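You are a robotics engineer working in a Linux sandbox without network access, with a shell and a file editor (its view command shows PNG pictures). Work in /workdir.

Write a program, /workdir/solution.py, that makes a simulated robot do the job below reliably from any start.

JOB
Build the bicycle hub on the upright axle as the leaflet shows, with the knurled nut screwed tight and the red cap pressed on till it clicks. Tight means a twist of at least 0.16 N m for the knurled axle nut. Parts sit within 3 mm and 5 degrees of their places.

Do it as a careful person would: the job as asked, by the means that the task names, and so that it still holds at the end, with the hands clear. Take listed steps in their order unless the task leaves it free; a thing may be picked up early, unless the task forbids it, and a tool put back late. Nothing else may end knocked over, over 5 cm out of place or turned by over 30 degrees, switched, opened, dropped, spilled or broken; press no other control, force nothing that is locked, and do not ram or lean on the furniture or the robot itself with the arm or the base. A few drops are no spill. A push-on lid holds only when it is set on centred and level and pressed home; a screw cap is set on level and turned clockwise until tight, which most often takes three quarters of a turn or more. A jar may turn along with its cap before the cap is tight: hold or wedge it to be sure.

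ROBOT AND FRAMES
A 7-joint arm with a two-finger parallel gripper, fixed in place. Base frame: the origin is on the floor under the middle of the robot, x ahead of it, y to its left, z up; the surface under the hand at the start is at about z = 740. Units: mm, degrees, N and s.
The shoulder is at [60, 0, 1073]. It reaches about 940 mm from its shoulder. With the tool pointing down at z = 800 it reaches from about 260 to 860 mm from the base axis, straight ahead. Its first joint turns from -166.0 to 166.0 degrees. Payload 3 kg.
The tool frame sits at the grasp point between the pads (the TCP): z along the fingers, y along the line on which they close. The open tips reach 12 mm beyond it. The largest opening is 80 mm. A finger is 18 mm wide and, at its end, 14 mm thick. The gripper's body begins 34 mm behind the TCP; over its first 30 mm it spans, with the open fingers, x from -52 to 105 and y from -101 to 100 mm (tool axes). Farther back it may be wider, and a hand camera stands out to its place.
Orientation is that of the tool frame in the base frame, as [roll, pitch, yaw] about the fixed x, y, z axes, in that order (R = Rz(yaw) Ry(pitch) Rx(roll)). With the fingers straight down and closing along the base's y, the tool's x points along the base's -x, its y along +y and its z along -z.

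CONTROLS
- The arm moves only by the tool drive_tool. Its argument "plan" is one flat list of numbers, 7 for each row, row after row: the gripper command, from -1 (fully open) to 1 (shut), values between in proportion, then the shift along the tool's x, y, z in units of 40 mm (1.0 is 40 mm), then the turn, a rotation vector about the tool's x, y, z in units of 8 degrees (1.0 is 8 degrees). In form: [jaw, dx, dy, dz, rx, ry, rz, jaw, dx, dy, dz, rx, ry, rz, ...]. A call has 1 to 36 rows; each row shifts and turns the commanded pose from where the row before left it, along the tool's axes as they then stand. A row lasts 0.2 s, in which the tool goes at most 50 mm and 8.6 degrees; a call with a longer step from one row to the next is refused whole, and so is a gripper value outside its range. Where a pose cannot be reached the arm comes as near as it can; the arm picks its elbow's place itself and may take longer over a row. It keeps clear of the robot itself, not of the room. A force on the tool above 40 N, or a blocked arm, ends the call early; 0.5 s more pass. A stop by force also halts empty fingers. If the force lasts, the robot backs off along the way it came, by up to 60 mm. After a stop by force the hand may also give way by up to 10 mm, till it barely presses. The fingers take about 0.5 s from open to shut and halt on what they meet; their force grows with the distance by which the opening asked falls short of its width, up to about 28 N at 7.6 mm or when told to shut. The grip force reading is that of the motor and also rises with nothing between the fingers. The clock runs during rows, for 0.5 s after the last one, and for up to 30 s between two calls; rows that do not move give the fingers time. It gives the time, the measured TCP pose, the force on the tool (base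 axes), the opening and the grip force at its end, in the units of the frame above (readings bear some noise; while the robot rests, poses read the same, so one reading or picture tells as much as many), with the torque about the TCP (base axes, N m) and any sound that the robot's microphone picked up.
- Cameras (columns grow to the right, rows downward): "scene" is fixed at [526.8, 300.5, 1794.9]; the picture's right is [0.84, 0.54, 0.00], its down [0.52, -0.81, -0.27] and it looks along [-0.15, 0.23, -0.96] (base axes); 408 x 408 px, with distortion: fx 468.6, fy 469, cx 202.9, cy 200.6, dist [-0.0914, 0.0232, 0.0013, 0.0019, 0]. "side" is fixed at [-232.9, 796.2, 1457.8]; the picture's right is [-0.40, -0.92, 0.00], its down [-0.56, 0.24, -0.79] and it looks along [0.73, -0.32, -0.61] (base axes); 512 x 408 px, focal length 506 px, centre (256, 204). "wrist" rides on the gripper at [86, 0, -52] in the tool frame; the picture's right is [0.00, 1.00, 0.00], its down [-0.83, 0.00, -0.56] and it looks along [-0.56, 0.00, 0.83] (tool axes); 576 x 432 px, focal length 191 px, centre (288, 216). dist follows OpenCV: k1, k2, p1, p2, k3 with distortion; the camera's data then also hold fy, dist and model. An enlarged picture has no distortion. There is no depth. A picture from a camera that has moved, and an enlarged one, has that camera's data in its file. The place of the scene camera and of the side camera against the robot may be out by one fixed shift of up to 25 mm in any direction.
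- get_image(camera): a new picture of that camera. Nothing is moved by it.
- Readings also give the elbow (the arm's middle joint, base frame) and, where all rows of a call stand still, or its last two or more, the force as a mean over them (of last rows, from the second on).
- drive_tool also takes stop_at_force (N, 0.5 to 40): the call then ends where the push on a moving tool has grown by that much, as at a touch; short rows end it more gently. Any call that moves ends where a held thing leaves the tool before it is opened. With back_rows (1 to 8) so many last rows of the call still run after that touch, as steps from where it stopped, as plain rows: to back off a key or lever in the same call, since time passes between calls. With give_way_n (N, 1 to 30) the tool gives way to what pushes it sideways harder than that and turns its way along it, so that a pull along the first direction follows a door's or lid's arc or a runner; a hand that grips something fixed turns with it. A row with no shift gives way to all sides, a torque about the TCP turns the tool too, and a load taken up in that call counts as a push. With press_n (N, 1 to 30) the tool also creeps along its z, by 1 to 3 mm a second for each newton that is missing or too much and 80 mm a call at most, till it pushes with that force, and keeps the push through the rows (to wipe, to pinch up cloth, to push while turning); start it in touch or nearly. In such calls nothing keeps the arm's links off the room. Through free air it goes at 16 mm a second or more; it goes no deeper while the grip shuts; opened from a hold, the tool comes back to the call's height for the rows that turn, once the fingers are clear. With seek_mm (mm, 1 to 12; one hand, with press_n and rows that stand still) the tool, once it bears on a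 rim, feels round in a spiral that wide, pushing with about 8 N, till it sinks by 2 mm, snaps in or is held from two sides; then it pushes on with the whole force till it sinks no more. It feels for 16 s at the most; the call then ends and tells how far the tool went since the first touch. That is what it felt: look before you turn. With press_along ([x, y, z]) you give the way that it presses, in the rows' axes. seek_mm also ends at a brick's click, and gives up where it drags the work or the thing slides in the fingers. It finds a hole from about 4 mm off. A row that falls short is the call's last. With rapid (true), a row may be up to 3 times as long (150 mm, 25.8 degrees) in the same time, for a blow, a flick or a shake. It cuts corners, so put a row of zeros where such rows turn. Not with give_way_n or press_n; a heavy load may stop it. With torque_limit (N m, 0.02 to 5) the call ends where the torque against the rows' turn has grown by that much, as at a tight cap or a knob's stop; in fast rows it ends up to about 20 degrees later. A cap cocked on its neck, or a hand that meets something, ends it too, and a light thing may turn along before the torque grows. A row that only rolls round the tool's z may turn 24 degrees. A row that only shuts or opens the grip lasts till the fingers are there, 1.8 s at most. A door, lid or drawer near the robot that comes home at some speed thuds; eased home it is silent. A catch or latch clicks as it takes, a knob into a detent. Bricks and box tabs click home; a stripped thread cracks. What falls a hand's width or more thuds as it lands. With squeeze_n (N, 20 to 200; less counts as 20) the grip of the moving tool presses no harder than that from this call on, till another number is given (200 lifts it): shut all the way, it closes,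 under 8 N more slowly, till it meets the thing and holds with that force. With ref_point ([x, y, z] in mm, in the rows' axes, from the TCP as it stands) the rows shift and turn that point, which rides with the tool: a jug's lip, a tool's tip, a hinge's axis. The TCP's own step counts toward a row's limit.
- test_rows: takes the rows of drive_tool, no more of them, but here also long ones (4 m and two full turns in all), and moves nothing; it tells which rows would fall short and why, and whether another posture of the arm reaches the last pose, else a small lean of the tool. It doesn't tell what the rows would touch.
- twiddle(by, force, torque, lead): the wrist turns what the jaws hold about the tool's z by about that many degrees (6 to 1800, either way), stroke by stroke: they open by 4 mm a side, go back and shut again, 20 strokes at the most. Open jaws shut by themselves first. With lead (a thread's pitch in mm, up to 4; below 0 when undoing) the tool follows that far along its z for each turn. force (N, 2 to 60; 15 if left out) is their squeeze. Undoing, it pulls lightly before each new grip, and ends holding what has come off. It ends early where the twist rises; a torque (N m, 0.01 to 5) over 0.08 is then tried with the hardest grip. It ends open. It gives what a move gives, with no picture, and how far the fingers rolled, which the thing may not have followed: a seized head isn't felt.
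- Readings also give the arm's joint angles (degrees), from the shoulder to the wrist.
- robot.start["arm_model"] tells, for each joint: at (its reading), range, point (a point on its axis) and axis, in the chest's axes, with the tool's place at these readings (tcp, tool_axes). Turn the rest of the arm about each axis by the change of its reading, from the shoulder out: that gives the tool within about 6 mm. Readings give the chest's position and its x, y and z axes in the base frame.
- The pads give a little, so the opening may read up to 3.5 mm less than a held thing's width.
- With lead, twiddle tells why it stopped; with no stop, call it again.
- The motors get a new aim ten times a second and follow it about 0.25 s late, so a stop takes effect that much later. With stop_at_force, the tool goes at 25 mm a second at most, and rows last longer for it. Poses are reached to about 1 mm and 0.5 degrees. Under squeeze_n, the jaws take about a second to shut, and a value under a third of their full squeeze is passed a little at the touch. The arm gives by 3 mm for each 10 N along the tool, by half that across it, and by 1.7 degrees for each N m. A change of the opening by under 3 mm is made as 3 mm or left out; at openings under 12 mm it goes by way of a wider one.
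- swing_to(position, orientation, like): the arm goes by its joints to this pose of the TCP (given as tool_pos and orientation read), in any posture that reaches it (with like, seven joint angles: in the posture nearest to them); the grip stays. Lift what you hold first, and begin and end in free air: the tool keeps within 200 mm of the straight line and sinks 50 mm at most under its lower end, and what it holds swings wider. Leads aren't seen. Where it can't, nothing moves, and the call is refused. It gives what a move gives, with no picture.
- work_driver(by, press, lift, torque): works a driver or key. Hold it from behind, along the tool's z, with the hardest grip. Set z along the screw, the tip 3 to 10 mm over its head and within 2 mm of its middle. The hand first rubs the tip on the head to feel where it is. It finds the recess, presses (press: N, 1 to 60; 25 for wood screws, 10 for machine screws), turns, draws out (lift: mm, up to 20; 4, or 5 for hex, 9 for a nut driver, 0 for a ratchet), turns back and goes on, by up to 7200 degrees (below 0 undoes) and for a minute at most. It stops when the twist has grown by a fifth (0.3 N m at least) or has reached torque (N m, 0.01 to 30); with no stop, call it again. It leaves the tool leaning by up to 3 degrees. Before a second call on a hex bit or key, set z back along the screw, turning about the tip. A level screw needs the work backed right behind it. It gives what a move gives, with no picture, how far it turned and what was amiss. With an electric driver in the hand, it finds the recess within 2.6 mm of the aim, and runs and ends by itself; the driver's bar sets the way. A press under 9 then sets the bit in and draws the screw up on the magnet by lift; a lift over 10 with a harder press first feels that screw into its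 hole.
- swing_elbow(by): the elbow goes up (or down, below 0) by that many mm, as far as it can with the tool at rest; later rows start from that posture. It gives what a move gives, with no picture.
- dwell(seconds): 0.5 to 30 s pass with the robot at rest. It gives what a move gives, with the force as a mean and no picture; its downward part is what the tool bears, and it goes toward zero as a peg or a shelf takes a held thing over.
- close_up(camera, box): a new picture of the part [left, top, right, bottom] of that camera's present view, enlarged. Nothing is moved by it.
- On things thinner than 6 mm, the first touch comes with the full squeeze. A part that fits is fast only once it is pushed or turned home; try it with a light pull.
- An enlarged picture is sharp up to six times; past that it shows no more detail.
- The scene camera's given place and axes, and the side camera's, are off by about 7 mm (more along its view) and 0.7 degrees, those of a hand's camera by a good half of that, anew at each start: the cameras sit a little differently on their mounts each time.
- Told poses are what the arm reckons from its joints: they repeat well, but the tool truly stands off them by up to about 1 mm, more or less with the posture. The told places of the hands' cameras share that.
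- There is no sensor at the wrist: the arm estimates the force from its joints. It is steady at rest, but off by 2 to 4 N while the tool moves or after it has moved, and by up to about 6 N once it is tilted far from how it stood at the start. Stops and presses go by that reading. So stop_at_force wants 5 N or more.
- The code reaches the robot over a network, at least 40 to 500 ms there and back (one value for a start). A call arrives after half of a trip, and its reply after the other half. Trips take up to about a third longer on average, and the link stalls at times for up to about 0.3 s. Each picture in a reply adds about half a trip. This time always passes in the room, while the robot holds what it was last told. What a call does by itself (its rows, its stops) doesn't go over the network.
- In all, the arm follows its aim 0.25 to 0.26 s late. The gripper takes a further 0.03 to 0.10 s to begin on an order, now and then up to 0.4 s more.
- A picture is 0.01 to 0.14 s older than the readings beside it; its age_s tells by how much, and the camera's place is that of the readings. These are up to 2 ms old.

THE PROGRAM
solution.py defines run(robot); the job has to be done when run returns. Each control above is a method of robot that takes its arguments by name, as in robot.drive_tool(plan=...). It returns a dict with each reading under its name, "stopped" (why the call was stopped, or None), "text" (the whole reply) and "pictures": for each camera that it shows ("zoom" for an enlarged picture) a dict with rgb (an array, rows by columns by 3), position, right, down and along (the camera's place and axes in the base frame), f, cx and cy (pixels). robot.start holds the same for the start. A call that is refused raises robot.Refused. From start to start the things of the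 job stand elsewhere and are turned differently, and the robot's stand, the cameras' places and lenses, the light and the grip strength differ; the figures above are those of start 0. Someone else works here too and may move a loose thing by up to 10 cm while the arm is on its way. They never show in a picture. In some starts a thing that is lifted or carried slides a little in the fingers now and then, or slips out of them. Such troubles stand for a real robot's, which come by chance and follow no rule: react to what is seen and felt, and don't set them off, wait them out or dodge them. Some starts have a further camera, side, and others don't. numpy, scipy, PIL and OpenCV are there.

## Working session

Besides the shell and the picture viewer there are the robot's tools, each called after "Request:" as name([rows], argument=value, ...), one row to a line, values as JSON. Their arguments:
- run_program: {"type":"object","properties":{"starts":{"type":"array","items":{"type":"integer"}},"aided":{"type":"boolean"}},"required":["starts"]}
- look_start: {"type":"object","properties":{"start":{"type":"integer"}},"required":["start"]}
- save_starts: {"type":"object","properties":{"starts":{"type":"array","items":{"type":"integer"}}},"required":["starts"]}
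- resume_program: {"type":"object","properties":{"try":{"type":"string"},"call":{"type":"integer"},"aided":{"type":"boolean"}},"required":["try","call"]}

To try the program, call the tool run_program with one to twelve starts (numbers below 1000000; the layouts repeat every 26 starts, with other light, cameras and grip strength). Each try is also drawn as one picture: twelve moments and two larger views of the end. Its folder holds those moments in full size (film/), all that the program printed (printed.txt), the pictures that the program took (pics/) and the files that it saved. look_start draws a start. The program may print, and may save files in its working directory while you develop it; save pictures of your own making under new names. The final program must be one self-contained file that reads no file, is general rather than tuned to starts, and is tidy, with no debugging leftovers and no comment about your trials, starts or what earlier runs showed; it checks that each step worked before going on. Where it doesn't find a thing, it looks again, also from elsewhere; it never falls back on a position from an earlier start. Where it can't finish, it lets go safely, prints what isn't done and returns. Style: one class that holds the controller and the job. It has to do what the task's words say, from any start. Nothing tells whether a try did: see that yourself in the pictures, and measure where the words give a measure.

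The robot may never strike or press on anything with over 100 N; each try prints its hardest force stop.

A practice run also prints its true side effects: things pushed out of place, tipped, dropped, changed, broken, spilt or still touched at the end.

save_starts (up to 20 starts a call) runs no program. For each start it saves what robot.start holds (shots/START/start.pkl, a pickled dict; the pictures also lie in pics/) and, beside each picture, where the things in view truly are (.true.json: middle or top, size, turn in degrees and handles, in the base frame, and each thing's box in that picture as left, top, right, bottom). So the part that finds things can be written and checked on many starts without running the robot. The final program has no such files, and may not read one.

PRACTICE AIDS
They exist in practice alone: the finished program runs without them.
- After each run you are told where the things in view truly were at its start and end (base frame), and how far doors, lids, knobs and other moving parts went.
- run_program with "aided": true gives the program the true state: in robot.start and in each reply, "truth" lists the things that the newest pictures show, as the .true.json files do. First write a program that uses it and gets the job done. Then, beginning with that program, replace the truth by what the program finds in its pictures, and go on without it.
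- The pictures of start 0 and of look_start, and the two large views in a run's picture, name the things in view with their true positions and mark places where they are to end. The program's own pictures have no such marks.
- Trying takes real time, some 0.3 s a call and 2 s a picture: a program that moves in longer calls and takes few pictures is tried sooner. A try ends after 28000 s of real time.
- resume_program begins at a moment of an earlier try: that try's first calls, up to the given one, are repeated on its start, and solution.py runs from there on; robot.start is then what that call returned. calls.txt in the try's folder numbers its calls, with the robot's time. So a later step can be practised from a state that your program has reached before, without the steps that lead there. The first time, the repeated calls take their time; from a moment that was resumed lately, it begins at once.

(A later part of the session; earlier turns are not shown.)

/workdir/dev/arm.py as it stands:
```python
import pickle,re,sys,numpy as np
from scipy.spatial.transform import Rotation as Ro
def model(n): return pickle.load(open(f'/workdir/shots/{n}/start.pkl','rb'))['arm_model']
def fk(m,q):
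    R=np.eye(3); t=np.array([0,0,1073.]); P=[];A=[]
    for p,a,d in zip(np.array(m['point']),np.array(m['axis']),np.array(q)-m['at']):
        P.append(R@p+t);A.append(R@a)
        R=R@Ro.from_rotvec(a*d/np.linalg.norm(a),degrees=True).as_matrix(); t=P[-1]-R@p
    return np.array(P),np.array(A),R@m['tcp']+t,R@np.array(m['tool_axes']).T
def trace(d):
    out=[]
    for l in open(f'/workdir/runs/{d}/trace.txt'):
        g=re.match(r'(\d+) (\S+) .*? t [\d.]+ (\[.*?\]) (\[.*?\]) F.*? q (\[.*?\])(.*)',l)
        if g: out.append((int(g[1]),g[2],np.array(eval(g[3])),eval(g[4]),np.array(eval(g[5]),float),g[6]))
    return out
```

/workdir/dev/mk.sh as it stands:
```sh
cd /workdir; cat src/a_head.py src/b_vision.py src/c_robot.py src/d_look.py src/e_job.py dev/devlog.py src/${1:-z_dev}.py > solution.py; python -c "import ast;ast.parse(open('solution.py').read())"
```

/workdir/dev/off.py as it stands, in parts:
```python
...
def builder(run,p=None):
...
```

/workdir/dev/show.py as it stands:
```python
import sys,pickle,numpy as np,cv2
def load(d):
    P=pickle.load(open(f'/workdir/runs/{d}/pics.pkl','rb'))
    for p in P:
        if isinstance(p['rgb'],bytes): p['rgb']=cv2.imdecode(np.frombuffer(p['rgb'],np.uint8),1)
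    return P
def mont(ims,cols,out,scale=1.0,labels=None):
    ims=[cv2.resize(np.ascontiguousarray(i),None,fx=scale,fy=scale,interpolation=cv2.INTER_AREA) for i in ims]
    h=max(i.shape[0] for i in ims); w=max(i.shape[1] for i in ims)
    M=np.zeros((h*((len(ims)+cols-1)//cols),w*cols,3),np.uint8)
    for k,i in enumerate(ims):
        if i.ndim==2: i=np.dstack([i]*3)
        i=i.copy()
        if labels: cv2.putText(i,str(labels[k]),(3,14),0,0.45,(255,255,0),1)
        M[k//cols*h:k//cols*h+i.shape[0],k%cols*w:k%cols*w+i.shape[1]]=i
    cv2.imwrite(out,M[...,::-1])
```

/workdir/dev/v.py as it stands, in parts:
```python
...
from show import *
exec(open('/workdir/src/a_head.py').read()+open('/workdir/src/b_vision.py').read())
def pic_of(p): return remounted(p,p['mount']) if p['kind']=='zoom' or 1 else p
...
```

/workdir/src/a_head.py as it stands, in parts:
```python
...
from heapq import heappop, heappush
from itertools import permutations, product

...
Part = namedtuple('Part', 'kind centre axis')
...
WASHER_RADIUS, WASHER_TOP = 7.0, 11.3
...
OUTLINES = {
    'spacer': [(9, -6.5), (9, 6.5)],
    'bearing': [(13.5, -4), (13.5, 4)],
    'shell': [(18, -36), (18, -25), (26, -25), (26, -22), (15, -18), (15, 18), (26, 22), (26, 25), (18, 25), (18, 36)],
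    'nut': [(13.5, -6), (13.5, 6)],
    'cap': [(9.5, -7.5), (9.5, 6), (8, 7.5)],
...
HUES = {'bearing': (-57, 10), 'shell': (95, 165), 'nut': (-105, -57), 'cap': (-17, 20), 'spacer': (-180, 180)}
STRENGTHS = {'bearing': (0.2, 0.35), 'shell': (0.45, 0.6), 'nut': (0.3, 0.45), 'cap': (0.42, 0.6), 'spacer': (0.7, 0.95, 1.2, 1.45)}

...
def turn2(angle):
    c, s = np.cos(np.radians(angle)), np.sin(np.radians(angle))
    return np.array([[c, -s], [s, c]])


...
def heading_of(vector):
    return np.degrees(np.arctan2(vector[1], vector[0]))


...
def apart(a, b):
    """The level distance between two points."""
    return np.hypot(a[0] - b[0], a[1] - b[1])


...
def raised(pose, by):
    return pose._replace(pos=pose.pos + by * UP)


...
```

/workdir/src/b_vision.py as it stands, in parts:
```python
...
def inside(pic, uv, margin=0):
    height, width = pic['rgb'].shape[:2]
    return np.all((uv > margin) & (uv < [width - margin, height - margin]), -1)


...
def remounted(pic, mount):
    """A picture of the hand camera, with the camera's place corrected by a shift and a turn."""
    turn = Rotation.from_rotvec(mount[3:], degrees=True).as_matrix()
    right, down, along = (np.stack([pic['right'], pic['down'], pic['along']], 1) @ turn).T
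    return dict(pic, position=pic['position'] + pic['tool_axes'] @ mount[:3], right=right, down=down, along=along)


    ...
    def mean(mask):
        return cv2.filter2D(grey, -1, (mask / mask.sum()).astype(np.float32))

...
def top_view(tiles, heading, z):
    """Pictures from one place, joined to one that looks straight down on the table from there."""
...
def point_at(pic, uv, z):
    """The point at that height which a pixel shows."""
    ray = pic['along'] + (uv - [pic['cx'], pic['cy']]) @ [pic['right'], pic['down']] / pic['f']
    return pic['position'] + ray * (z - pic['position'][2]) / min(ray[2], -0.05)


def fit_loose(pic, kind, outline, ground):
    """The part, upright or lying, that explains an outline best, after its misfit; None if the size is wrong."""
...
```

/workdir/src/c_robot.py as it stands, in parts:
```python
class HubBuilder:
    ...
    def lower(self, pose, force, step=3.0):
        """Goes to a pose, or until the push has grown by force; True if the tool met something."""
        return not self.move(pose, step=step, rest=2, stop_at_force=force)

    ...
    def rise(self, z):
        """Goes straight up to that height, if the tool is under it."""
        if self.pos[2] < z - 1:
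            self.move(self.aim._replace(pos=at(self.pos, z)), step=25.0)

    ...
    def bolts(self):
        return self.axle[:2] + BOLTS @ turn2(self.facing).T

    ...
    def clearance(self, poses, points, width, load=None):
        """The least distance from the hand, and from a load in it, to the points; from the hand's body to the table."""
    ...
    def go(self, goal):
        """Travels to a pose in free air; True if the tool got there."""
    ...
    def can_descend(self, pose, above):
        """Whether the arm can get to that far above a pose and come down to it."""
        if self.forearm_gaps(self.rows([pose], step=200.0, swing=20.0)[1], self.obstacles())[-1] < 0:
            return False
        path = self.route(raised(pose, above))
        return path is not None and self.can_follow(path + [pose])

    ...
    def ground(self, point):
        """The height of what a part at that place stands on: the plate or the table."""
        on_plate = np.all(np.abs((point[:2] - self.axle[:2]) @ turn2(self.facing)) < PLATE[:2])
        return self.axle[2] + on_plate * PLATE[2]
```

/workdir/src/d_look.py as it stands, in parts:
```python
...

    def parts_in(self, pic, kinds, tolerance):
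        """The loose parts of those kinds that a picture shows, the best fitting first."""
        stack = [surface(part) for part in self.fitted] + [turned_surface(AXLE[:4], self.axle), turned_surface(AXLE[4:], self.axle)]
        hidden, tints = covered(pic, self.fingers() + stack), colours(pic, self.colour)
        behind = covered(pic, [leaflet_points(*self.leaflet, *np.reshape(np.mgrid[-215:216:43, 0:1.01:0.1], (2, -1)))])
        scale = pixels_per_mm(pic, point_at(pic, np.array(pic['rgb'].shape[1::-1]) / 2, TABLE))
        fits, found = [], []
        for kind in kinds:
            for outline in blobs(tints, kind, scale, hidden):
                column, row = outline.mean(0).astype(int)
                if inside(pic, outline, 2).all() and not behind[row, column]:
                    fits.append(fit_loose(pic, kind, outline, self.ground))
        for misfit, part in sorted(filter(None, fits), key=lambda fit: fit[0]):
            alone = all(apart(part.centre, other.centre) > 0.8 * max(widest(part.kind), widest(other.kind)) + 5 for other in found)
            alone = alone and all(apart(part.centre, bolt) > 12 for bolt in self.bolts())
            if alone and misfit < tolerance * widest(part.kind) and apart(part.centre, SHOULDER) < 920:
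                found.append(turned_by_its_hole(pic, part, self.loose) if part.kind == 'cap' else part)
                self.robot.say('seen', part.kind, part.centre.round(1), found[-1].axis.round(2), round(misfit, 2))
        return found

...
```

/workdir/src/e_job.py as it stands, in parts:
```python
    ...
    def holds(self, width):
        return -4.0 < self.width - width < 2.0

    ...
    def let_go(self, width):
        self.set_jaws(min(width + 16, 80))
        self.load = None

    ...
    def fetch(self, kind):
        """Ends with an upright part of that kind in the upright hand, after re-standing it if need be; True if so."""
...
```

```bash
cd /workdir && cat src/e_job.py src/z_dev.py; cat dev/devlog.py
```

```text
    # ---- taking a part ----

    @staticmethod
    def grip_width(part, heading):
        """The part's width where the fingers hold it: an upright shell is held by its boss, a lying one by a flange."""
        if is_lying(part) and abs(part.axis @ way(heading)) < 0.5:
            return 2 * half_height(part.kind)
        return 2 * (widest(part.kind) if is_lying(part) else OUTLINES[part.kind][0][0])

    def grip_pose(self, part, heading, lean, off):
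        """The pose that holds a part as deeply as the table, or the shell's flange, lets the fingers go.

        off moves it ahead, to the left and up, to get round what is in the way; from the side, the fingers sweep the part in.
        """
        centre, floor = part.centre, self.ground(part.centre) + 1.1
        if part.kind == 'shell' and is_lying(part):
            centre, floor = centre + SHELL_FLANGE * part.axis, centre[2] - TIP
        elif part.kind == 'shell':
            floor = centre[2] + SHELL_FLANGE + 3
        side = np.sign(lean)
        edge = attitude(heading, lean) @ [side * PAD, 0, TIP]
        ahead = off[0] - side * PAD * max(1 - abs(lean) / 45, 0)
        return Pose(at(centre, floor + off[2]) - edge + ahead * way(heading) + off[1] * way(heading + 90), heading, lean)

    @staticmethod
    def ways_to_take(part):
        """Yields (cost, part, heading, lean, off, lean to set it down with, or None to carry it to the axle).

        Taking a part with one lean and setting it down with another tips it over; with the same lean, it only moves.
        """
        forward, backward = ((30, -55), (-45, 45)) if part.kind == 'shell' else ((22, -48), (-45, 24))
        exact, high = (0, 0, 0), half_height(part.kind) - 2 if part.kind != 'shell' else 0
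        sweeps = (0,) if part.kind == 'shell' or is_lying(part) else (0, 36 - widest(part.kind), widest(part.kind) - 36)
        offs = [exact] + [(ahead, left, high) for ahead in (5, -5) for left in sweeps]
        moves = [(5 + abs(lean) / 10 + 4 * (off != exact) + 12 * (off[1] != 0), lean, off, lean) for lean, off in product(LEANS, offs)]
        if is_lying(part):
            for axis in (part.axis,) if part.kind == 'cap' else (part.axis, -part.axis):
                end, heading = part._replace(axis=axis), heading_of(axis)
                yield 0, end, heading + 180, forward[0], exact, forward[1]
                yield 1, end, heading, backward[0], exact, backward[1]
                for (cost, *rest), side, skew in product(moves, range(0, 360, 180 if part.kind == 'shell' else 90), (0, 15, -15)):
                    yield cost + (side % 180 > 0) * 2 + (skew != 0) * 3, end, heading + side + skew, *rest
            return
        ways = [(0, 0, exact, None)] if is_upright(part) else [(0, forward[0], exact, forward[1]), (1, backward[0], exact, backward[1])]
        for (cost, *rest), turn in product(ways + moves, np.arange(-105, 226, 7.5)):
            yield cost + abs(turn) / 150, part, azimuth(part.centre) + turn, *rest

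    def grips(self, part, shunned):
        """Yields the ways to take a part for which the hand has room, the best first; those like a shunned pose come late."""
        near = [pose.heading for pose in shunned if apart(pose.pos, part.centre) < 40]
        ways = [(cost + 3 * sum(abs(wrap(heading - other)) < 30 for other in near), end, heading, *rest)
                for cost, end, heading, *rest in self.ways_to_take(part)]
        points, ready = self.obstacles(but=part), []
        points = points[np.hypot(*(points - part.centre)[:, :2].T) < 330]
        for number, (cost, end, heading, lean, off, after) in enumerate(sorted(ways, key=lambda option: option[0])):
            while ready and ready[0][0] <= cost:
                yield heappop(ready)[2]
            pose = self.grip_pose(end, heading, lean, off)
            shut = self.grip_width(part, heading)
            least = shut + 6 + 2 * abs(off[1])
            if not within_reach(pose) or any(self.clearance([pose], points, width) < 2.5 for width in np.arange(least, shut, -15)):
                continue
            for opening in (min(least + 12, 80), least):
                room = self.clearance([raised(pose, by) for by in range(0, 160, 10)], points, opening)
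                if room > 2.5:
                    cost += (opening == least) + max(14 - room, 0) / 5 + max(6 - room, 0)
                    heappush(ready, (cost, number, Grip(end, pose, off, opening, after)))
                    break
        yield from (grip for _, _, grip in sorted(ready))

    def plan_grip(self, kind, shunned):
        """The best grip on a known part of that kind, or None. Parts near the axle go first, while there is room."""
        def rank(part):
            return sum(apart(part.centre, pose.pos) < 40 for pose in shunned) // 2, apart(part.centre, self.axle)

        for part in sorted((part for part in self.loose if part.kind == kind), key=rank):
            for grip in self.grips(part, shunned):
                if self.can_descend(grip.pose, self.look_height(part)):
                    return grip
        return None

    @staticmethod
    def look_height(part):
        """How far over its grip the hand looks at a part: so that the fingers stay above the tallest loose one."""
        return 50.0 if part.kind == 'shell' and not is_lying(part) else 85.0

    def corrected(self, grip, seen):
        """The grip, moved to where its part is now seen; None if the part stands otherwise, or if there is no room."""
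        agreement = seen.axis @ grip.part.axis
        if seen.kind != 'cap' and agreement < 0:
            seen, agreement = seen._replace(axis=-seen.axis), -agreement
        turn = wrap(heading_of(seen.axis) - heading_of(grip.part.axis)) if is_lying(seen) else 0.0
        pose = self.grip_pose(seen, grip.pose.heading + turn, grip.pose.lean, grip.off)
        if agreement > 0.97 and self.clearance([pose], self.obstacles(but=seen), grip.opening) > 1.5 and self.can_follow([pose]):
            return grip._replace(part=seen, pose=pose)
        return None

    def holds(self, width):
        return -4.0 < self.width - width < 2.0

    def take(self, grip):
        """Comes down round a part and shuts the fingers; True if they hold it."""
        part, pose, _, opening, _ = grip
        self.forget(part)
        self.move(raised(pose, self.look_height(part) - 5))
        blocked = self.lower(raised(pose, 12), 8, step=5.0) or self.lower(pose, 8, step=2.0)
        if not blocked or self.pos[2] < pose.pos[2] + 2:
            self.set_jaws(0)
            if self.holds(self.grip_width(part, pose.heading)):
                self.load = (surface(part) - self.pos) @ self.axes
                self.load[:, 1] -= self.load[:, 1].mean()
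                return True
            self.set_jaws(opening)
        self.rise(pose.pos[2] + self.look_height(part))
        return False

    def let_go(self, width):
        self.set_jaws(min(width + 16, 80))
        self.load = None

    def set_down(self, lean):
        """Sets the held part down on a free, handy spot of the table, with that lean of the hand."""
        points, width, plans = self.obstacles(), self.width, []
        for back in (-60, 0, 60, 110):
            for left in (-280, -220, -160, -100, 100, 160, 220, 280):
                spot = self.over_axle(0, back, left).pos
                room = np.hypot(*(points - spot)[:, :2].T).min()
                cost = max(150 - room, 0) / 20 + abs(apart(spot, SHOULDER) - 560) / 60 + apart(spot, self.pos) / 300
                for turn in (180, 135, 90, 45, 0, -45):
                    heading = azimuth(spot) + turn
                    depth = max(tip_depth(lean), -(self.load @ attitude(heading, lean)[2]).min())
                    pose = Pose(spot + depth * UP, heading, lean)
                    if room > 45 and within_reach(pose):
                        plans.append((cost + abs(wrap(heading - self.aim.heading)) / 200, pose))
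        for _, pose in sorted(plans, key=lambda plan: plan[0]):
            if self.clearance([pose, raised(pose, 60)], points, width + 16) > 4 and self.can_descend(pose, 30):
                break
        else:
            raise RuntimeError('there is no free spot to set a part down on')
        if self.go(raised(pose, 30)) and self.holds(width):
            self.lower(raised(pose, -3), 6, step=2.0)
        elif self.holds(width):
            raise RuntimeError('the arm was stopped on its way')
        self.let_go(width)
        self.rise(self.pos[2] + 70)

    def fetch(self, kind):
        """Ends with an upright part of that kind in the upright hand, after re-standing it if need be; True if so."""
        shunned = []
        for _ in range(24):
            grip = self.plan_grip(kind, shunned)
            for thorough in (len(shunned) > 1, True):
                if grip is None:
                    self.survey(thorough)
                    grip = self.plan_grip(kind, shunned)
            if grip is None:
                return False
            self.robot.say('grip', kind, grip.part.centre.round(), grip.part.axis.round(2), round(wrap(grip.pose.heading - azimuth(grip.pose.pos))), grip.pose.lean, grip.after)
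            self.set_jaws(grip.opening)
            seen = self.inspect(grip.part) if self.go(raised(grip.pose, self.look_height(grip.part))) else None
            final = seen and self.corrected(grip, seen)
            if final and self.take(final):
                if final.after is None:
                    return True
                self.set_down(final.after)
                self.survey()
            elif final or not seen or abs(seen.axis @ grip.part.axis) > 0.97:
                shunned.append(grip.pose)
        return False

    # ---- fitting a part ----

    def thread_on(self, kind, home):
        """Carries the held part to the axle, lowers it over the tip and lets go; the height of its top, or None."""
        width, hang, self.heard = self.width, self.load[:, 2].max(), ''
        heading = self.aim.heading + azimuth(self.axle) - azimuth(self.pos)

        def bottom_at(height):
            return Pose(self.tip + (height + hang) * UP, heading, 0.0)

        # As low as the palm, the fingers or the part's own seat allow.
        goal = bottom_at({'spacer': 123, 'bearing': 136, 'shell': 57, 'nut': 142, 'cap': 153}[kind])
        if self.go(bottom_at(AXLE_TOP + 24)) and self.move(bottom_at(AXLE_TOP + 8), rest=2):
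            met = self.lower(bottom_at(AXLE_TOP - 6), 6, step=1.5)
            if met and self.holds(width) and self.pos[2] > bottom_at(AXLE_TOP - 3).pos[2]:
                self.drive(self.still(2), press_n=10, seek_mm=5)
                self.rebase()
            if self.holds(width) and self.pos[2] < bottom_at(AXLE_TOP - 3).pos[2]:
                self.lower(goal, 12 if kind == 'bearing' else 7, step=2.0)
                self.let_go(width)
                return self.pos[2] - self.tip[2] - hang + 2 * half_height(kind)
        if self.holds(width):
            self.rise(self.pos[2] + 25)
            self.set_down(0.0)
        else:
            self.let_go(width)
        return None

    def push_down(self, lowest, opening, heading, lean=0.0):
        """Pushes on the stack with the finger tips, astride the axle, to that height or as hard as allowed; the height reached.

        The arm gives under the load, so the push goes in short strokes, each steered back onto the axle's line.
        """
        edge = attitude(heading, lean) @ [PAD * np.sign(lean), 0, TIP]

        def tips_at(height):
            return Pose(self.tip + height * UP - edge, heading, lean)

        def height():
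            return (self.pos + edge - self.tip)[2]

        self.go(tips_at(AXLE_TOP + 30))
        self.set_jaws(opening)
        self.move(tips_at(max(AXLE_TOP, lowest) + 12), rest=2)
        self.lower(tips_at(lowest - 0.8), 6, step=4.0)
        idle = self.reply['contact_force'][2]
        for _ in range(40):
            spare = HARDEST_PUSH - (self.reply['contact_force'][2] - idle)
            if spare < 2 or height() < lowest or 'snap' in self.heard:
                break
            miss = tips_at(height()).pos - self.pos
            steer = miss * max(1 - 0.6 / max(np.linalg.norm(miss), 0.6), 0)
            stroke = min(np.clip(height() - lowest, 3, 8), spare / 2)
            if self.lower(Pose(self.aim.pos + steer - stroke * UP, heading, lean), spare + 5, step=2.0):
                break
        rest = height()
        self.rise(tips_at(AXLE_TOP + 30).pos[2])
        return rest

    def push_low_bearing(self, home):
        """Pushes the first bearing down to its spacer. The palm would meet the axle, so the hand leans far over."""
        lean, opening, plans = 55.0, 17.0, []
        self.push_down(AXLE_TOP - 39.5, opening, self.aim.heading)
        points = self.obstacles()
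        points = points[np.hypot(*(points - self.axle)[:, :2].T) > 16]
        for turn in range(-90, 151, 15):
            heading = azimuth(self.axle) + turn
            pose = Pose(self.axle + home * UP - attitude(heading, lean) @ [PAD, 0, TIP], heading, lean)
            room = self.clearance([raised(pose, by) for by in range(0, 140, 20)], points, opening)
            if within_reach(pose) and room > 3:
                plans.append((abs(turn - 55) / 40 + max(12 - room, 0), pose))
        for _, pose in sorted(plans, key=lambda plan: plan[0]):
            if self.can_descend(pose, AXLE_TOP + 30 - home):
                return self.push_down(home - 2.5, opening, pose.heading, lean)
        raise RuntimeError('the hand has no room beside the axle')

    def centre_shell(self):
        """Takes the shell by its top and rocks it against the way that it is seen to lean."""
        def placed(x):
            axis = at(x, 72) / np.linalg.norm(at(x, 72))
            return Part('shell', self.axle + 49 * UP + half_height('shell') * axis, axis)

        shell = next(self.look_at_stack(placed, [0.5, 0.5], post=widest('bearing')), None)
        if shell:
            toward = heading_of(shell.axis)
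            heading = azimuth(self.tip) + (toward + 135 - azimuth(self.tip)) % 180 - 45
            pose = Pose(self.tip + (AXLE_TOP - 32.5) * UP, heading, 0.0)
            self.set_jaws(52)
            if self.go(raised(pose, 60)) and not self.lower(pose, 8, step=5.0):
                self.set_jaws(0)
                self.lower(pose._replace(pos=pose.pos - 1.5 * way(toward)), 15, step=1.0)
                self.set_jaws(52)
            self.rise(pose.pos[2] + 60)

    def tighten_nut(self, top):
        """Runs the nut down and pulls it tight; True if the twist rose as far as asked twice in a row."""
        pose = Pose(self.tip + (top + 1) * UP, azimuth(self.tip), 0.0)
        self.set_jaws(43)
        if not self.go(raised(pose, 35)) or self.lower(pose, 8):
            return False
        stops = 0
        for _ in range(9):
            reply = self.note(self.robot.twiddle(by=540, force=25, torque=NUT_TWIST, lead=NUT_PITCH))
            self.rebase()
            if reply['stopped'] and 'torque' not in reply['stopped']:
                break
            stops = 0 if not reply['stopped'] else stops + 1 if abs(reply['fingers rolled']) < 15 else 1
            if stops == 2:
                # A last pull with the hardest grip, as tight as the pads go.
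                self.set_jaws(0)
                self.drive([[self.jaw, 0, 0, 0, 0, 0, 0.25]] * 4 + self.still(1))
                break
        self.set_jaws(43)
        self.rebase()
        return stops == 2

    def drive_home(self, kind, home, top):
        """Brings the part that is on the axle, with its top at that height, to its seat; True if it is felt there."""
        self.rise(self.axle[2] + AXLE_TOP + 45)
        if home < 100:
            return kind == 'spacer' or abs(self.push_low_bearing(home) - home) < 2
        if kind == 'nut' and not self.tighten_nut(top):
            return False
        if kind == 'bearing' and top < home + 11:
            # It sits on the rim of a shell that leans.
            self.centre_shell()
        opening = {'shell': 24, 'bearing': 17, 'spacer': 14, 'nut': 17, 'cap': 0}[kind]
        rest = self.push_down(home + (-2.5 if kind == 'cap' else 0.7), opening, self.aim.heading)
        self.robot.say('rest', kind, rest, home, self.heard)
        if kind == 'cap':
            return abs(rest - home) < (1.5 if 'snap' in self.heard else 0.5)
        return abs(rest - home) < 1.8

    def fit(self, kind, home):
        """One step of the leaflet."""
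        top = None
        for _ in range(8):
            if top is None:
                self.survey()
                if not self.fetch(kind):
                    raise RuntimeError(f'no {kind} was found within reach')
                top = self.thread_on(kind, home)
            felt = top is not None and self.drive_home(kind, home, top)
            top = self.top_on_axle(kind, home)
            if felt and top is not None and top < home + 3:
                self.fitted.append(Part(kind, self.axle + (home - half_height(kind)) * UP, UP))
                return
        raise RuntimeError(f'the {kind} did not go home')

    def withdraw(self):
        """Sets down what the hand still holds, opens it and lifts it clear."""
        try:
            if self.load is not None:
                self.rise(self.pos[2] + 30)
                self.set_down(self.aim.lean)
            if self.leaflet and not self.go(self.over_axle(300, back=100)):
                self.rise(TABLE + 300)
        except (RuntimeError, self.robot.Refused) as trouble:
            print(f'The hand could not be cleared: {trouble}.')

    def build(self):
        try:
            self.find_axle()
            self.feel_axle()
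            self.find_leaflet()
            for kind, home in STEPS:
                self.robot.say('STEP', kind)
                self.fit(kind, home)
            print('The hub is built.')
        except (RuntimeError, self.robot.Refused) as trouble:
            missing = ', '.join(kind for kind, _ in STEPS[len(self.fitted):])
            print(f'Stopped: {trouble}. Not fitted: {missing}.')
        self.withdraw()


def run(robot):
    spy = Spy(robot); spy.owner = b = HubBuilder.__new__(HubBuilder)
    try:
        b.__init__(spy); b.build()
    finally: spy.close()

import pickle as _pk
class Spy:
    """Development only: records every reply."""
    def __init__(s, robot):
        s._r=robot; s.start=robot.start; s.Refused=robot.Refused; s.f=open('trace.txt','w'); s.n=0; s.pics=[]; s.truth=robot.start.get('truth'); s.owner=None; s.old={}
    def say(s,*a):
        print('    #',*a,file=s.f); s.f.flush()
    def __getattr__(s,name):
        def fn(**k):
            import sys
            fr=sys._getframe(1); who=[]
            while fr and len(who)<5:
                if fr.f_code.co_name not in ('drive','move','<module>','enlarge','run','build','fit'): who.append(fr.f_code.co_name)
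                if fr.f_code.co_name=='run': break
                fr=fr.f_back
            who='<'.join(who[:3])
            r=getattr(s._r,name)(**k); s.n+=1
            if r.get('truth'): s.truth=r['truth']
            opts={a:b for a,b in k.items() if a not in('plan','box','camera')}
            o=s.owner
            if 'tool_pos' in r:
                extra=[l[:150] for l in r['text'].split('\n') if not l.startswith('stop') and l.split(':')[0] not in ('time','tool_pos','orientation','contact_force','mean force','moment','width','grasp_force','joint angles','elbow','chest position','chest axes',"joints allow a turn about the tool's z of")]
                print(s.n,who,len(k.get('plan',[]))//7,list(opts.values()) or '','t',r['time'],r['tool_pos'],[round(a) for a in r['orientation']],'F',[round(a) for a in r['contact_force']],'w',r['width'],'q',[round(q) for q in r['joint angles']],(r['stopped'] or '').split('; the commanded')[0][:110],extra or '',file=s.f)
            else: print(s.n,who,name,r['text'][:120] if name=='test_rows' else '',file=s.f)
            for t in r.get('truth') or []:
                key=(t['name'],tuple(t['centre']),t['tilt'])
                if key not in s.old and s.n>1 and t['size'][0]<60 and t['size'][2]<80: print('      truth',t['name'],t['centre'],'yaw',t['yaw'],'tilt',t['tilt'],file=s.f)
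                s.old[key]=1
            for c,p in (r.get('pictures') or {}).items():
                if 'find_axle' in who and s.n>4: continue
                s.pics.append(dict(p,rgb=cv2.imencode('.jpg',p['rgb'],[cv2.IMWRITE_JPEG_QUALITY,97,cv2.IMWRITE_JPEG_SAMPLING_FACTOR,cv2.IMWRITE_JPEG_SAMPLING_FACTOR_444])[1].tobytes(),n=s.n,who=who,kind=c,pos=o.pos,tool_axes=o.axes,mount=o.mount.copy(),width=o.width,truth=r.get('truth'),state={a:getattr(o,a) for a in ('axle','facing','leaflet','colour') if hasattr(o,a)},fitted=[tuple(p) for p in o.fitted],loose=[tuple(p) for p in o.loose]))
            s.f.flush()
            return r
        return fn
    def close(s): _pk.dump(s.pics,open('pics.pkl','wb'))
```

```bash
cd /workdir && cat dev/t_dark.py; ls dev; ls; cat dev/s2.py | head -60
```

```text
exec(open('/workdir/dev/off.py').read())
import glob
from multiprocessing import Pool
STRENGTHS['spacer']=(0.7,0.95,1.2,1.5,1.85)
def job(run):
    P=[p for p in load(run) if 'survey' in p['who']]; out=[]
    for k in range(0,min(len(P),36 if run[:3]=='029' else 12),6):
        tiles=[remounted(p,p['mount']) for p in P[k:k+6]]; p=P[k]; st=P[6]['state']; ax=st['axle']
        pic=top_view(tiles,heading_of(p['tool_axes'][:,1])-90,ax[2]); T=colours(pic,st['colour'])
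        ground=lambda q: ax[2]+10*np.all(np.abs((q[:2]-ax[:2])@turn2(st['facing']))<PLATE[:2])
        hid=covered(pic,[turned_surface(AXLE[:4],ax),turned_surface(AXLE[4:],ax)])
        for o in blobs(T,'spacer',1.25,hid):
            c=point_at(pic,o.mean(0),750)
            if apart(c,ax)>330 or (c-st['leaflet'][0])@way(st['leaflet'][1])>0: continue
            f=fit_loose(pic,'spacer',o,ground)
            if f and f[0]<1.08:
                m=np.zeros(hid.shape,np.uint8); cv2.fillConvexPoly(m,cv2.convexHull(o.astype(np.int32)),1)
                out.append((run,ground(f[1].centre)>ax[2],round(f[0],2),round(float(np.median(T[2][m>0])),2),((f[1].centre-ax)[:2]@turn2(st['facing'])).round()))
    return out
runs=[d.split('/')[-1] for d in sorted(glob.glob('/workdir/runs/02[0579]*'))]
R=sum(Pool(2).map(job,runs),[])
d=np.array([r[3] for r in R if not r[1]]); print('off plate',len(d),np.percentile(d,[0,2,10,50,100])); print([r for r in R if not r[1] and r[3]<1.4][:6])
print('on plate, others',sorted(r[3] for r in R if r[1] and r[0][:3]!='029'))
print('029',[(r[2],r[3],tuple(r[4].tolist())) for r in R if r[1] and r[0][:3]=='029'])
a.png
arm.py
b.png
ba.py
base.py
cal.pkl
cams.py
core.py
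devlog.py
exp.py
feas.py
layouts.pkl
lib.py
ls.py
m_scene0.png
m_scene1.png
m_scene2.png
m_side0.png
m_side1.png
m_side2.png
m_wrist0.png
m_wrist1.png
m_wrist2.png
mk.sh
mkcache.py
mont.py
off.py
s2.py
show.py
sum.sh
t2.py
t3.py
t_dark.py
t_lean.py
t_parts.py
t_plan.py
t_top.py
tip0.png
tip13.png
tip2.png
tip5.png
tip6.png
tip7.png
tr.sh
v.py
vis1.py
vis2.py
vis3.py
dev
pics
runs
shots
solution.py
src
start0
"""compact anomaly summary"""
import sys,re,glob,os
for d in sorted(glob.glob(f'/workdir/runs/{sys.argv[1]}*'),key=lambda d:int(d.split('start')[1])):
    out=[]
    for l in open(d+'/trace.txt'):
        l=l.strip()
        if l.startswith('# STEP'): out.append('/'+l.split()[2][:3].upper())
        elif l.startswith('# grip'):
            g=re.match(r'# grip (\w+) \[(.*?)\] \[(.*?)\] (\S+) (\S+) (\S+)',l); ax=[float(a) for a in g[3].split()]
            st='' if ax[2]>.5 else ('U' if ax[2]<-.5 else 'L')
            out.append('g'+st+('' if g[6]=='None' else f"({','.join(g[2].replace('.','').split()[:2])};{g[4]},{g[5]},{g[6]})"))
        elif l.startswith('# rest'):
            w=l.split(); out.append(f'r{float(w[3])-float(w[4]):+.1f}'+('s' if 'snap' in l else ''))
        elif l.startswith('# tops'):
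            g=re.search(r'float64\(([\d.]+)\), \[.*, (.*?)\]',l)
            out.append('t-' if not g or float(g[1])>1.2 else 't' if float(g[1])<.7 else f't({g[1]})')
        elif l.startswith('#'): pass
        elif 'left the tool' in l: out.append('SLIP'+l.split()[0])
        elif 'leant' in l: out.append('LEANT'+l.split()[0])
        elif 'out of reach' in l: out.append('REACH'+l.split()[0])
        elif 'blocked' in l: out.append('BLOCKED'+l.split()[0])
        elif 'since the first touch' in l or '[10, 5]' in l: out.append('seek')
        elif 'centre_shell' in l and 'look_at' in l: out.append('CENTRE')
        elif re.match(r'\d+ (go|rise|take |thread_on |push_down\S* |find)',l) and 'stopped' in l: out.append('STOP'+l.split()[0])
        elif 'crack' in l: out.append('CRACK')
    print(os.path.basename(d)[9:],' '.join(out))
```

```bash
cd /workdir && cat dev/off.py; ls runs | tail -50 | tr '\n' ' '; cat dev/t_parts.py | head -40
```

```text
import sys,pickle; sys.path.insert(0,'/workdir/dev')
from show import *
import arm as _arm
exec(''.join(open(f'/workdir/src/{f}.py').read() for f in ('a_head','b_vision','c_robot','d_look','e_job')))
class Fake:
    Refused=KeyError
    def __init__(s,n): s.start=pickle.load(open(f'/workdir/shots/{n%26}/start.pkl','rb'))
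    def test_rows(s,plan):
        b=s.b; m=s.start['arm_model']; q=np.array(b.reply['joint angles'],float); pos,R=b.aim.pos.copy(),b.aim_axes.copy(); rng=np.array(m['range'])
        for row in np.reshape(plan,(-1,7)):
            pos=pos+R@row[1:4]*40; R=R@Rotation.from_rotvec(row[4:]*8,degrees=True).as_matrix()
            for _ in range(12):
                J,A,t,T=arm_at(m,q); e=np.r_[(pos-t)/1000,cv2.Rodrigues(R@T.T)[0].ravel()]
                Jc=np.c_[np.cross(A,(t-J)/1000),A].T
                q=np.clip(q+np.degrees(Jc.T@np.linalg.solve(Jc@Jc.T+1e-4*np.eye(6),e)),rng[:,0],rng[:,1])
            if np.abs(e).max()>0.003: return dict(text='would fall short')
        return dict(text='ok')
    def say(s,*a): pass
def builder(run,p=None):
    P=load(run); p=p or [p for p in P if 'survey' in p['who']][-1]
    b=HubBuilder.__new__(HubBuilder); b.robot=Fake(int(run.split('start')[1])); b.robot.b=b
    T=[t for t in _arm.trace(run) if t[0]<=p['n']][-1]
    b.jaw=-1; b.mount=p['mount']; b.load=None; b.heard=''
    for k,v in p['state'].items(): setattr(b,k,v)
    b.tip=b.axle; b.loose=[Part(*x) for x in p['loose']]; b.fitted=[Part(*x) for x in p['fitted']]
    b.note({'tool_pos':p['pos'],'orientation':Rotation.from_matrix(p['tool_axes']).as_euler('xyz',degrees=True),'width':p['width'],'joint angles':T[4]}); b.rebase()
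    return b,P
016_start10 016_start2 016_start3 016_start4 016_start6 016_start8 016_start9 017_start11 017_start12 018_start14 018_start15 019_start0 019_start13 019_start16 019_start4 020_start0 020_start16 020_start17 020_start18 020_start19 020_start20 021_start17 022_start17 023_start17 024_start17 025_start21 025_start22 025_start23 025_start24 025_start25 025_start27 025_start28 025_start29 025_start31 025_start32 025_start33 025_start34 026_start33 027_start30 027_start33 027_start35 027_start36 027_start37 027_start38 027_start39 027_start40 027_start41 027_start59 028_start30 029_start41 exec(open('/workdir/dev/off.py').read())
import time
np.set_printoptions(precision=1,suppress=True)
def pic_of(p): return remounted(p,p['mount'])
def tp(truth): return [(k,np.array(t['centre']),t) for t in truth or [] for k in OUTLINES if k in t['name']]
def setup(b,p):
    b.pos=p['pos']; b.axes=p['tool_axes']; b.width=p['width']; b.fitted=[Part(*x) for x in p['fitted']]
bad=[];lab=[]
for run in sys.argv[1:]:
    b,P=builder(run); log=[]; b.robot.say=lambda *a: log.append(a[1:])
    T=[pic_of(p) for p in P if 'survey' in p['who'] and p['kind']=='zoom'][:6]
    V=top_view(T,b.facing,b.axle[2]); b.colour=np.median(V['rgb'],(0,1)); setup(b,T[0]); t0=time.time()
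    found=b.parts_in(V,OUTLINES,0.12); true=[Part(*x) for x in T[0]['loose']]; out=[]
    for q,l in zip(found,log):
        e=min([apart(q.centre,t.centre) for t in true if t.kind==q.kind]+[99])
        out.append(f"{q.kind[:2]}{'L' if is_lying(q) else ''} {e:.1f}/{l[3]}")
    print(run,len(found),f'{time.time()-t0:.1f}s',*out,sep=' | '); out=[]
    for p in P:
        if 'inspect' not in p['who'] or p['kind']!='zoom': continue
        setup(b,p); pic=pic_of(p); mid=point_at(pic,np.array([288,216]),750)
        k,c,t=min(tp(p['truth']),key=lambda x:apart(x[1],mid),default=(None,None,None))
        if k is None: continue
        log.clear(); f=b.parts_in(pic,[k],0.1)
        if not f: out.append(k+' NONE'); bad.append(p['rgb']); lab.append(run); continue
        e=(f[0].centre-c)@p['tool_axes']
        out.append(f"{k[:2]}{'L' if is_lying(f[0]) else ''} {e[0]:.1f},{e[1]:.1f}/{log[0][3]}")
        if log[0][3]>0.2 or is_lying(f[0]): bad.append(p['rgb']); lab.append(run+out[-1])
    print('    ',*out,sep=' | ')
if bad: mont(bad[:12],4,'/workdir/dev/a.png',0.6,lab)
```

```bash
cd /workdir && python - <<'E'
import re
p='src/a_head.py'; s=open(p).read()
s=s.replace("'spacer': (0.7, 0.95, 1.2, 1.45)}","'spacer': (0.7, 0.95, 1.2, 1.5, 1.85)}")
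open(p,'w').write(s)
p='src/d_look.py'; s=open(p).read()
s=s.replace("""            alone = alone and all(apart(part.centre, bolt) > 12 for bolt in self.bolts())
""","")
s=s.replace("""                if inside(pic, outline, 2).all() and not behind[row, column]:
                    fits.append(fit_loose(pic, kind, outline, self.ground))
""","""                if inside(pic, outline, 2).all() and not behind[row, column] and not self.is_bolt(pic, outline, tints[2]):
                    fits.append(fit_loose(pic, kind, outline, self.ground))
""")
s=s.replace("""    def parts_in(self, pic, kinds, tolerance):
""","""    def is_bolt(self, pic, outline, darkness):
        \"\"\"Whether an outline is that of a bolt on the dark plate; a spacer there would be darker.\"\"\"
        spot = point_at(pic, outline.mean(0), self.axle[2] + WASHER_TOP)
        if all(apart(spot, bolt) > 18 for bolt in self.bolts()):
            return False
        patch = cv2.fillConvexPoly(np.zeros(darkness.shape, np.uint8), cv2.convexHull(outline.astype(np.int32)), 1)
        return np.median(darkness[patch > 0]) < 1.0

    def parts_in(self, pic, kinds, tolerance):
""")
s=s.replace("and not self.is_bolt(pic, outline, tints[2]):\n                    fits.append(fit_loose(pic, kind, outline, self.ground))",
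 ":\n                    if kind != 'spacer' or not self.is_bolt(pic, outline, tints[2]):\n                        fits.append(fit_loose(pic, kind, outline, self.ground))").replace("behind[row, column] :","behind[row, column]:")
open(p,'w').write(s)
E
sed -n '/def is_bolt/,/return found/p' src/d_look.py
cat > dev/t_bolt.py <<'E'
exec(open('/workdir/dev/off.py').read())
import glob
from multiprocessing import Pool
def job(run):
    b,P=builder(run); out=[]; n=0
    S=[p for p in P if 'survey' in p['who']]
    def setup(p): b.pos=p['pos']; b.axes=p['tool_axes']; b.width=p['width']; b.fitted=[Part(*x) for x in p['fitted']]; b.loose=[]
    def check(pic,tol,tag):
        for q in b.parts_in(pic,OUTLINES,tol):
            if b.ground(q.centre)>b.axle[2] or min(apart(q.centre,x) for x in b.bolts())<25: out.append((run,tag,q.kind,((q.centre-b.axle)[:2]@turn2(b.facing)).round().tolist()))
    for k in range(0,len(S)-5,12):
        p=S[k]; setup(p); n+=1
        check(top_view([remounted(p,p['mount']) for p in S[k:k+6]],heading_of(p['tool_axes'][:,1])-90,b.axle[2]),0.12,p['n'])
    for p in [p for p in P if 'inspect' in p['who'] and p['kind']=='wrist']:
        setup(p); n+=1; check(remounted(p,p['mount']),0.08,-p['n'])
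    return n,out
runs=[d.split('/')[-1] for d in sorted(glob.glob('/workdir/runs/02[0579]*'))]
R=Pool(2).map(job,runs)
print(sum(r[0] for r in R)); 
for r in R:
    for o in r[1][:8]: print(o)
E
timeout 560 python dev/t_bolt.py 2>&1 | tail -40
```

```text
    def is_bolt(self, pic, outline, darkness):
        """Whether an outline is that of a bolt on the dark plate; a spacer there would be darker."""
        spot = point_at(pic, outline.mean(0), self.axle[2] + WASHER_TOP)
        if all(apart(spot, bolt) > 18 for bolt in self.bolts()):
            return False
        patch = cv2.fillConvexPoly(np.zeros(darkness.shape, np.uint8), cv2.convexHull(outline.astype(np.int32)), 1)
        return np.median(darkness[patch > 0]) < 1.0

    def parts_in(self, pic, kinds, tolerance):
        """The loose parts of those kinds that a picture shows, the best fitting first."""
        stack = [surface(part) for part in self.fitted] + [turned_surface(AXLE[:4], self.axle), turned_surface(AXLE[4:], self.axle)]
        hidden, tints = covered(pic, self.fingers() + stack), colours(pic, self.colour)
        behind = covered(pic, [leaflet_points(*self.leaflet, *np.reshape(np.mgrid[-215:216:43, 0:1.01:0.1], (2, -1)))])
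        scale = pixels_per_mm(pic, point_at(pic, np.array(pic['rgb'].shape[1::-1]) / 2, TABLE))
        fits, found = [], []
        for kind in kinds:
            for outline in blobs(tints, kind, scale, hidden):
                column, row = outline.mean(0).astype(int)
                if inside(pic, outline, 2).all() and not behind[row, column]:
                    if kind != 'spacer' or not self.is_bolt(pic, outline, tints[2]):
                        fits.append(fit_loose(pic, kind, outline, self.ground))
        for misfit, part in sorted(filter(None, fits), key=lambda fit: fit[0]):
            alone = all(apart(part.centre, other.centre) > 0.8 * max(widest(part.kind), widest(other.kind)) + 5 for other in found)
            if alone and misfit < tolerance * widest(part.kind) and apart(part.centre, SHOULDER) < 920:
                found.append(turned_by_its_hole(pic, part, self.loose) if part.kind == 'cap' else part)
                self.robot.say('seen', part.kind, part.centre.round(1), found[-1].axis.round(2), round(misfit, 2))
        return found
409
('029_start41', 35, 'spacer', [30.0, 57.0])
('029_start41', 49, 'spacer', [30.0, 58.0])
('029_start41', 63, 'spacer', [30.0, 58.0])
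('029_start41', 95, 'spacer', [30.0, 57.0])
('029_start41', 109, 'spacer', [30.0, 58.0])
('029_start41', 123, 'spacer', [29.0, 57.0])
('029_start41', 137, 'spacer', [30.0, 57.0])
('029_start41', 151, 'spacer', [30.0, 58.0])
```

```bash
cd /workdir && python - <<'E'
p='src/e_job.py'; s=open(p).read()
old=s[s.index("        for _, pose in sorted(plans, key=lambda plan: plan[0]):\n            if self.clearance([pose, raised(pose, 60)]"):s.index("    def fetch(self, kind):")]
new='''        poses = (pose for _, pose in sorted(plans, key=lambda plan: plan[0])
                 if self.clearance([pose, raised(pose, 60)], points, width + 16) > 4 and self.can_descend(pose, 30))
        for pose in islice(poses, 4):
            if self.go(raised(pose, 30)) and self.holds(width):
                self.lower(raised(pose, -3), 6, step=2.0)
            elif self.holds(width):
                continue
            self.let_go(width)
            self.rise(self.pos[2] + 70)
            return
        raise RuntimeError('no free spot was reached to set a part down on')

'''
s=s.replace(old,new)
open(p,'w').write(s)
p='src/a_head.py'; s=open(p).read()
s=s.replace("from itertools import permutations, product","from itertools import islice, permutations, product")
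open(p,'w').write(s)
E
sh dev/mk.sh; sed -n '/def set_down/,/def fetch/p' src/e_job.py
```

```text
    def set_down(self, lean):
        """Sets the held part down on a free, handy spot of the table, with that lean of the hand."""
        points, width, plans = self.obstacles(), self.width, []
        for back in (-60, 0, 60, 110):
            for left in (-280, -220, -160, -100, 100, 160, 220, 280):
                spot = self.over_axle(0, back, left).pos
                room = np.hypot(*(points - spot)[:, :2].T).min()
                cost = max(150 - room, 0) / 20 + abs(apart(spot, SHOULDER) - 560) / 60 + apart(spot, self.pos) / 300
                for turn in (180, 135, 90, 45, 0, -45):
                    heading = azimuth(spot) + turn
                    depth = max(tip_depth(lean), -(self.load @ attitude(heading, lean)[2]).min())
                    pose = Pose(spot + depth * UP, heading, lean)
                    if room > 45 and within_reach(pose):
                        plans.append((cost + abs(wrap(heading - self.aim.heading)) / 200, pose))
        poses = (pose for _, pose in sorted(plans, key=lambda plan: plan[0])
                 if self.clearance([pose, raised(pose, 60)], points, width + 16) > 4 and self.can_descend(pose, 30))
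        for pose in islice(poses, 4):
            if self.go(raised(pose, 30)) and self.holds(width):
                self.lower(raised(pose, -3), 6, step=2.0)
            elif self.holds(width):
                continue
            self.let_go(width)
            self.rise(self.pos[2] + 70)
            return
        raise RuntimeError('no free spot was reached to set a part down on')

    def fetch(self, kind):
```

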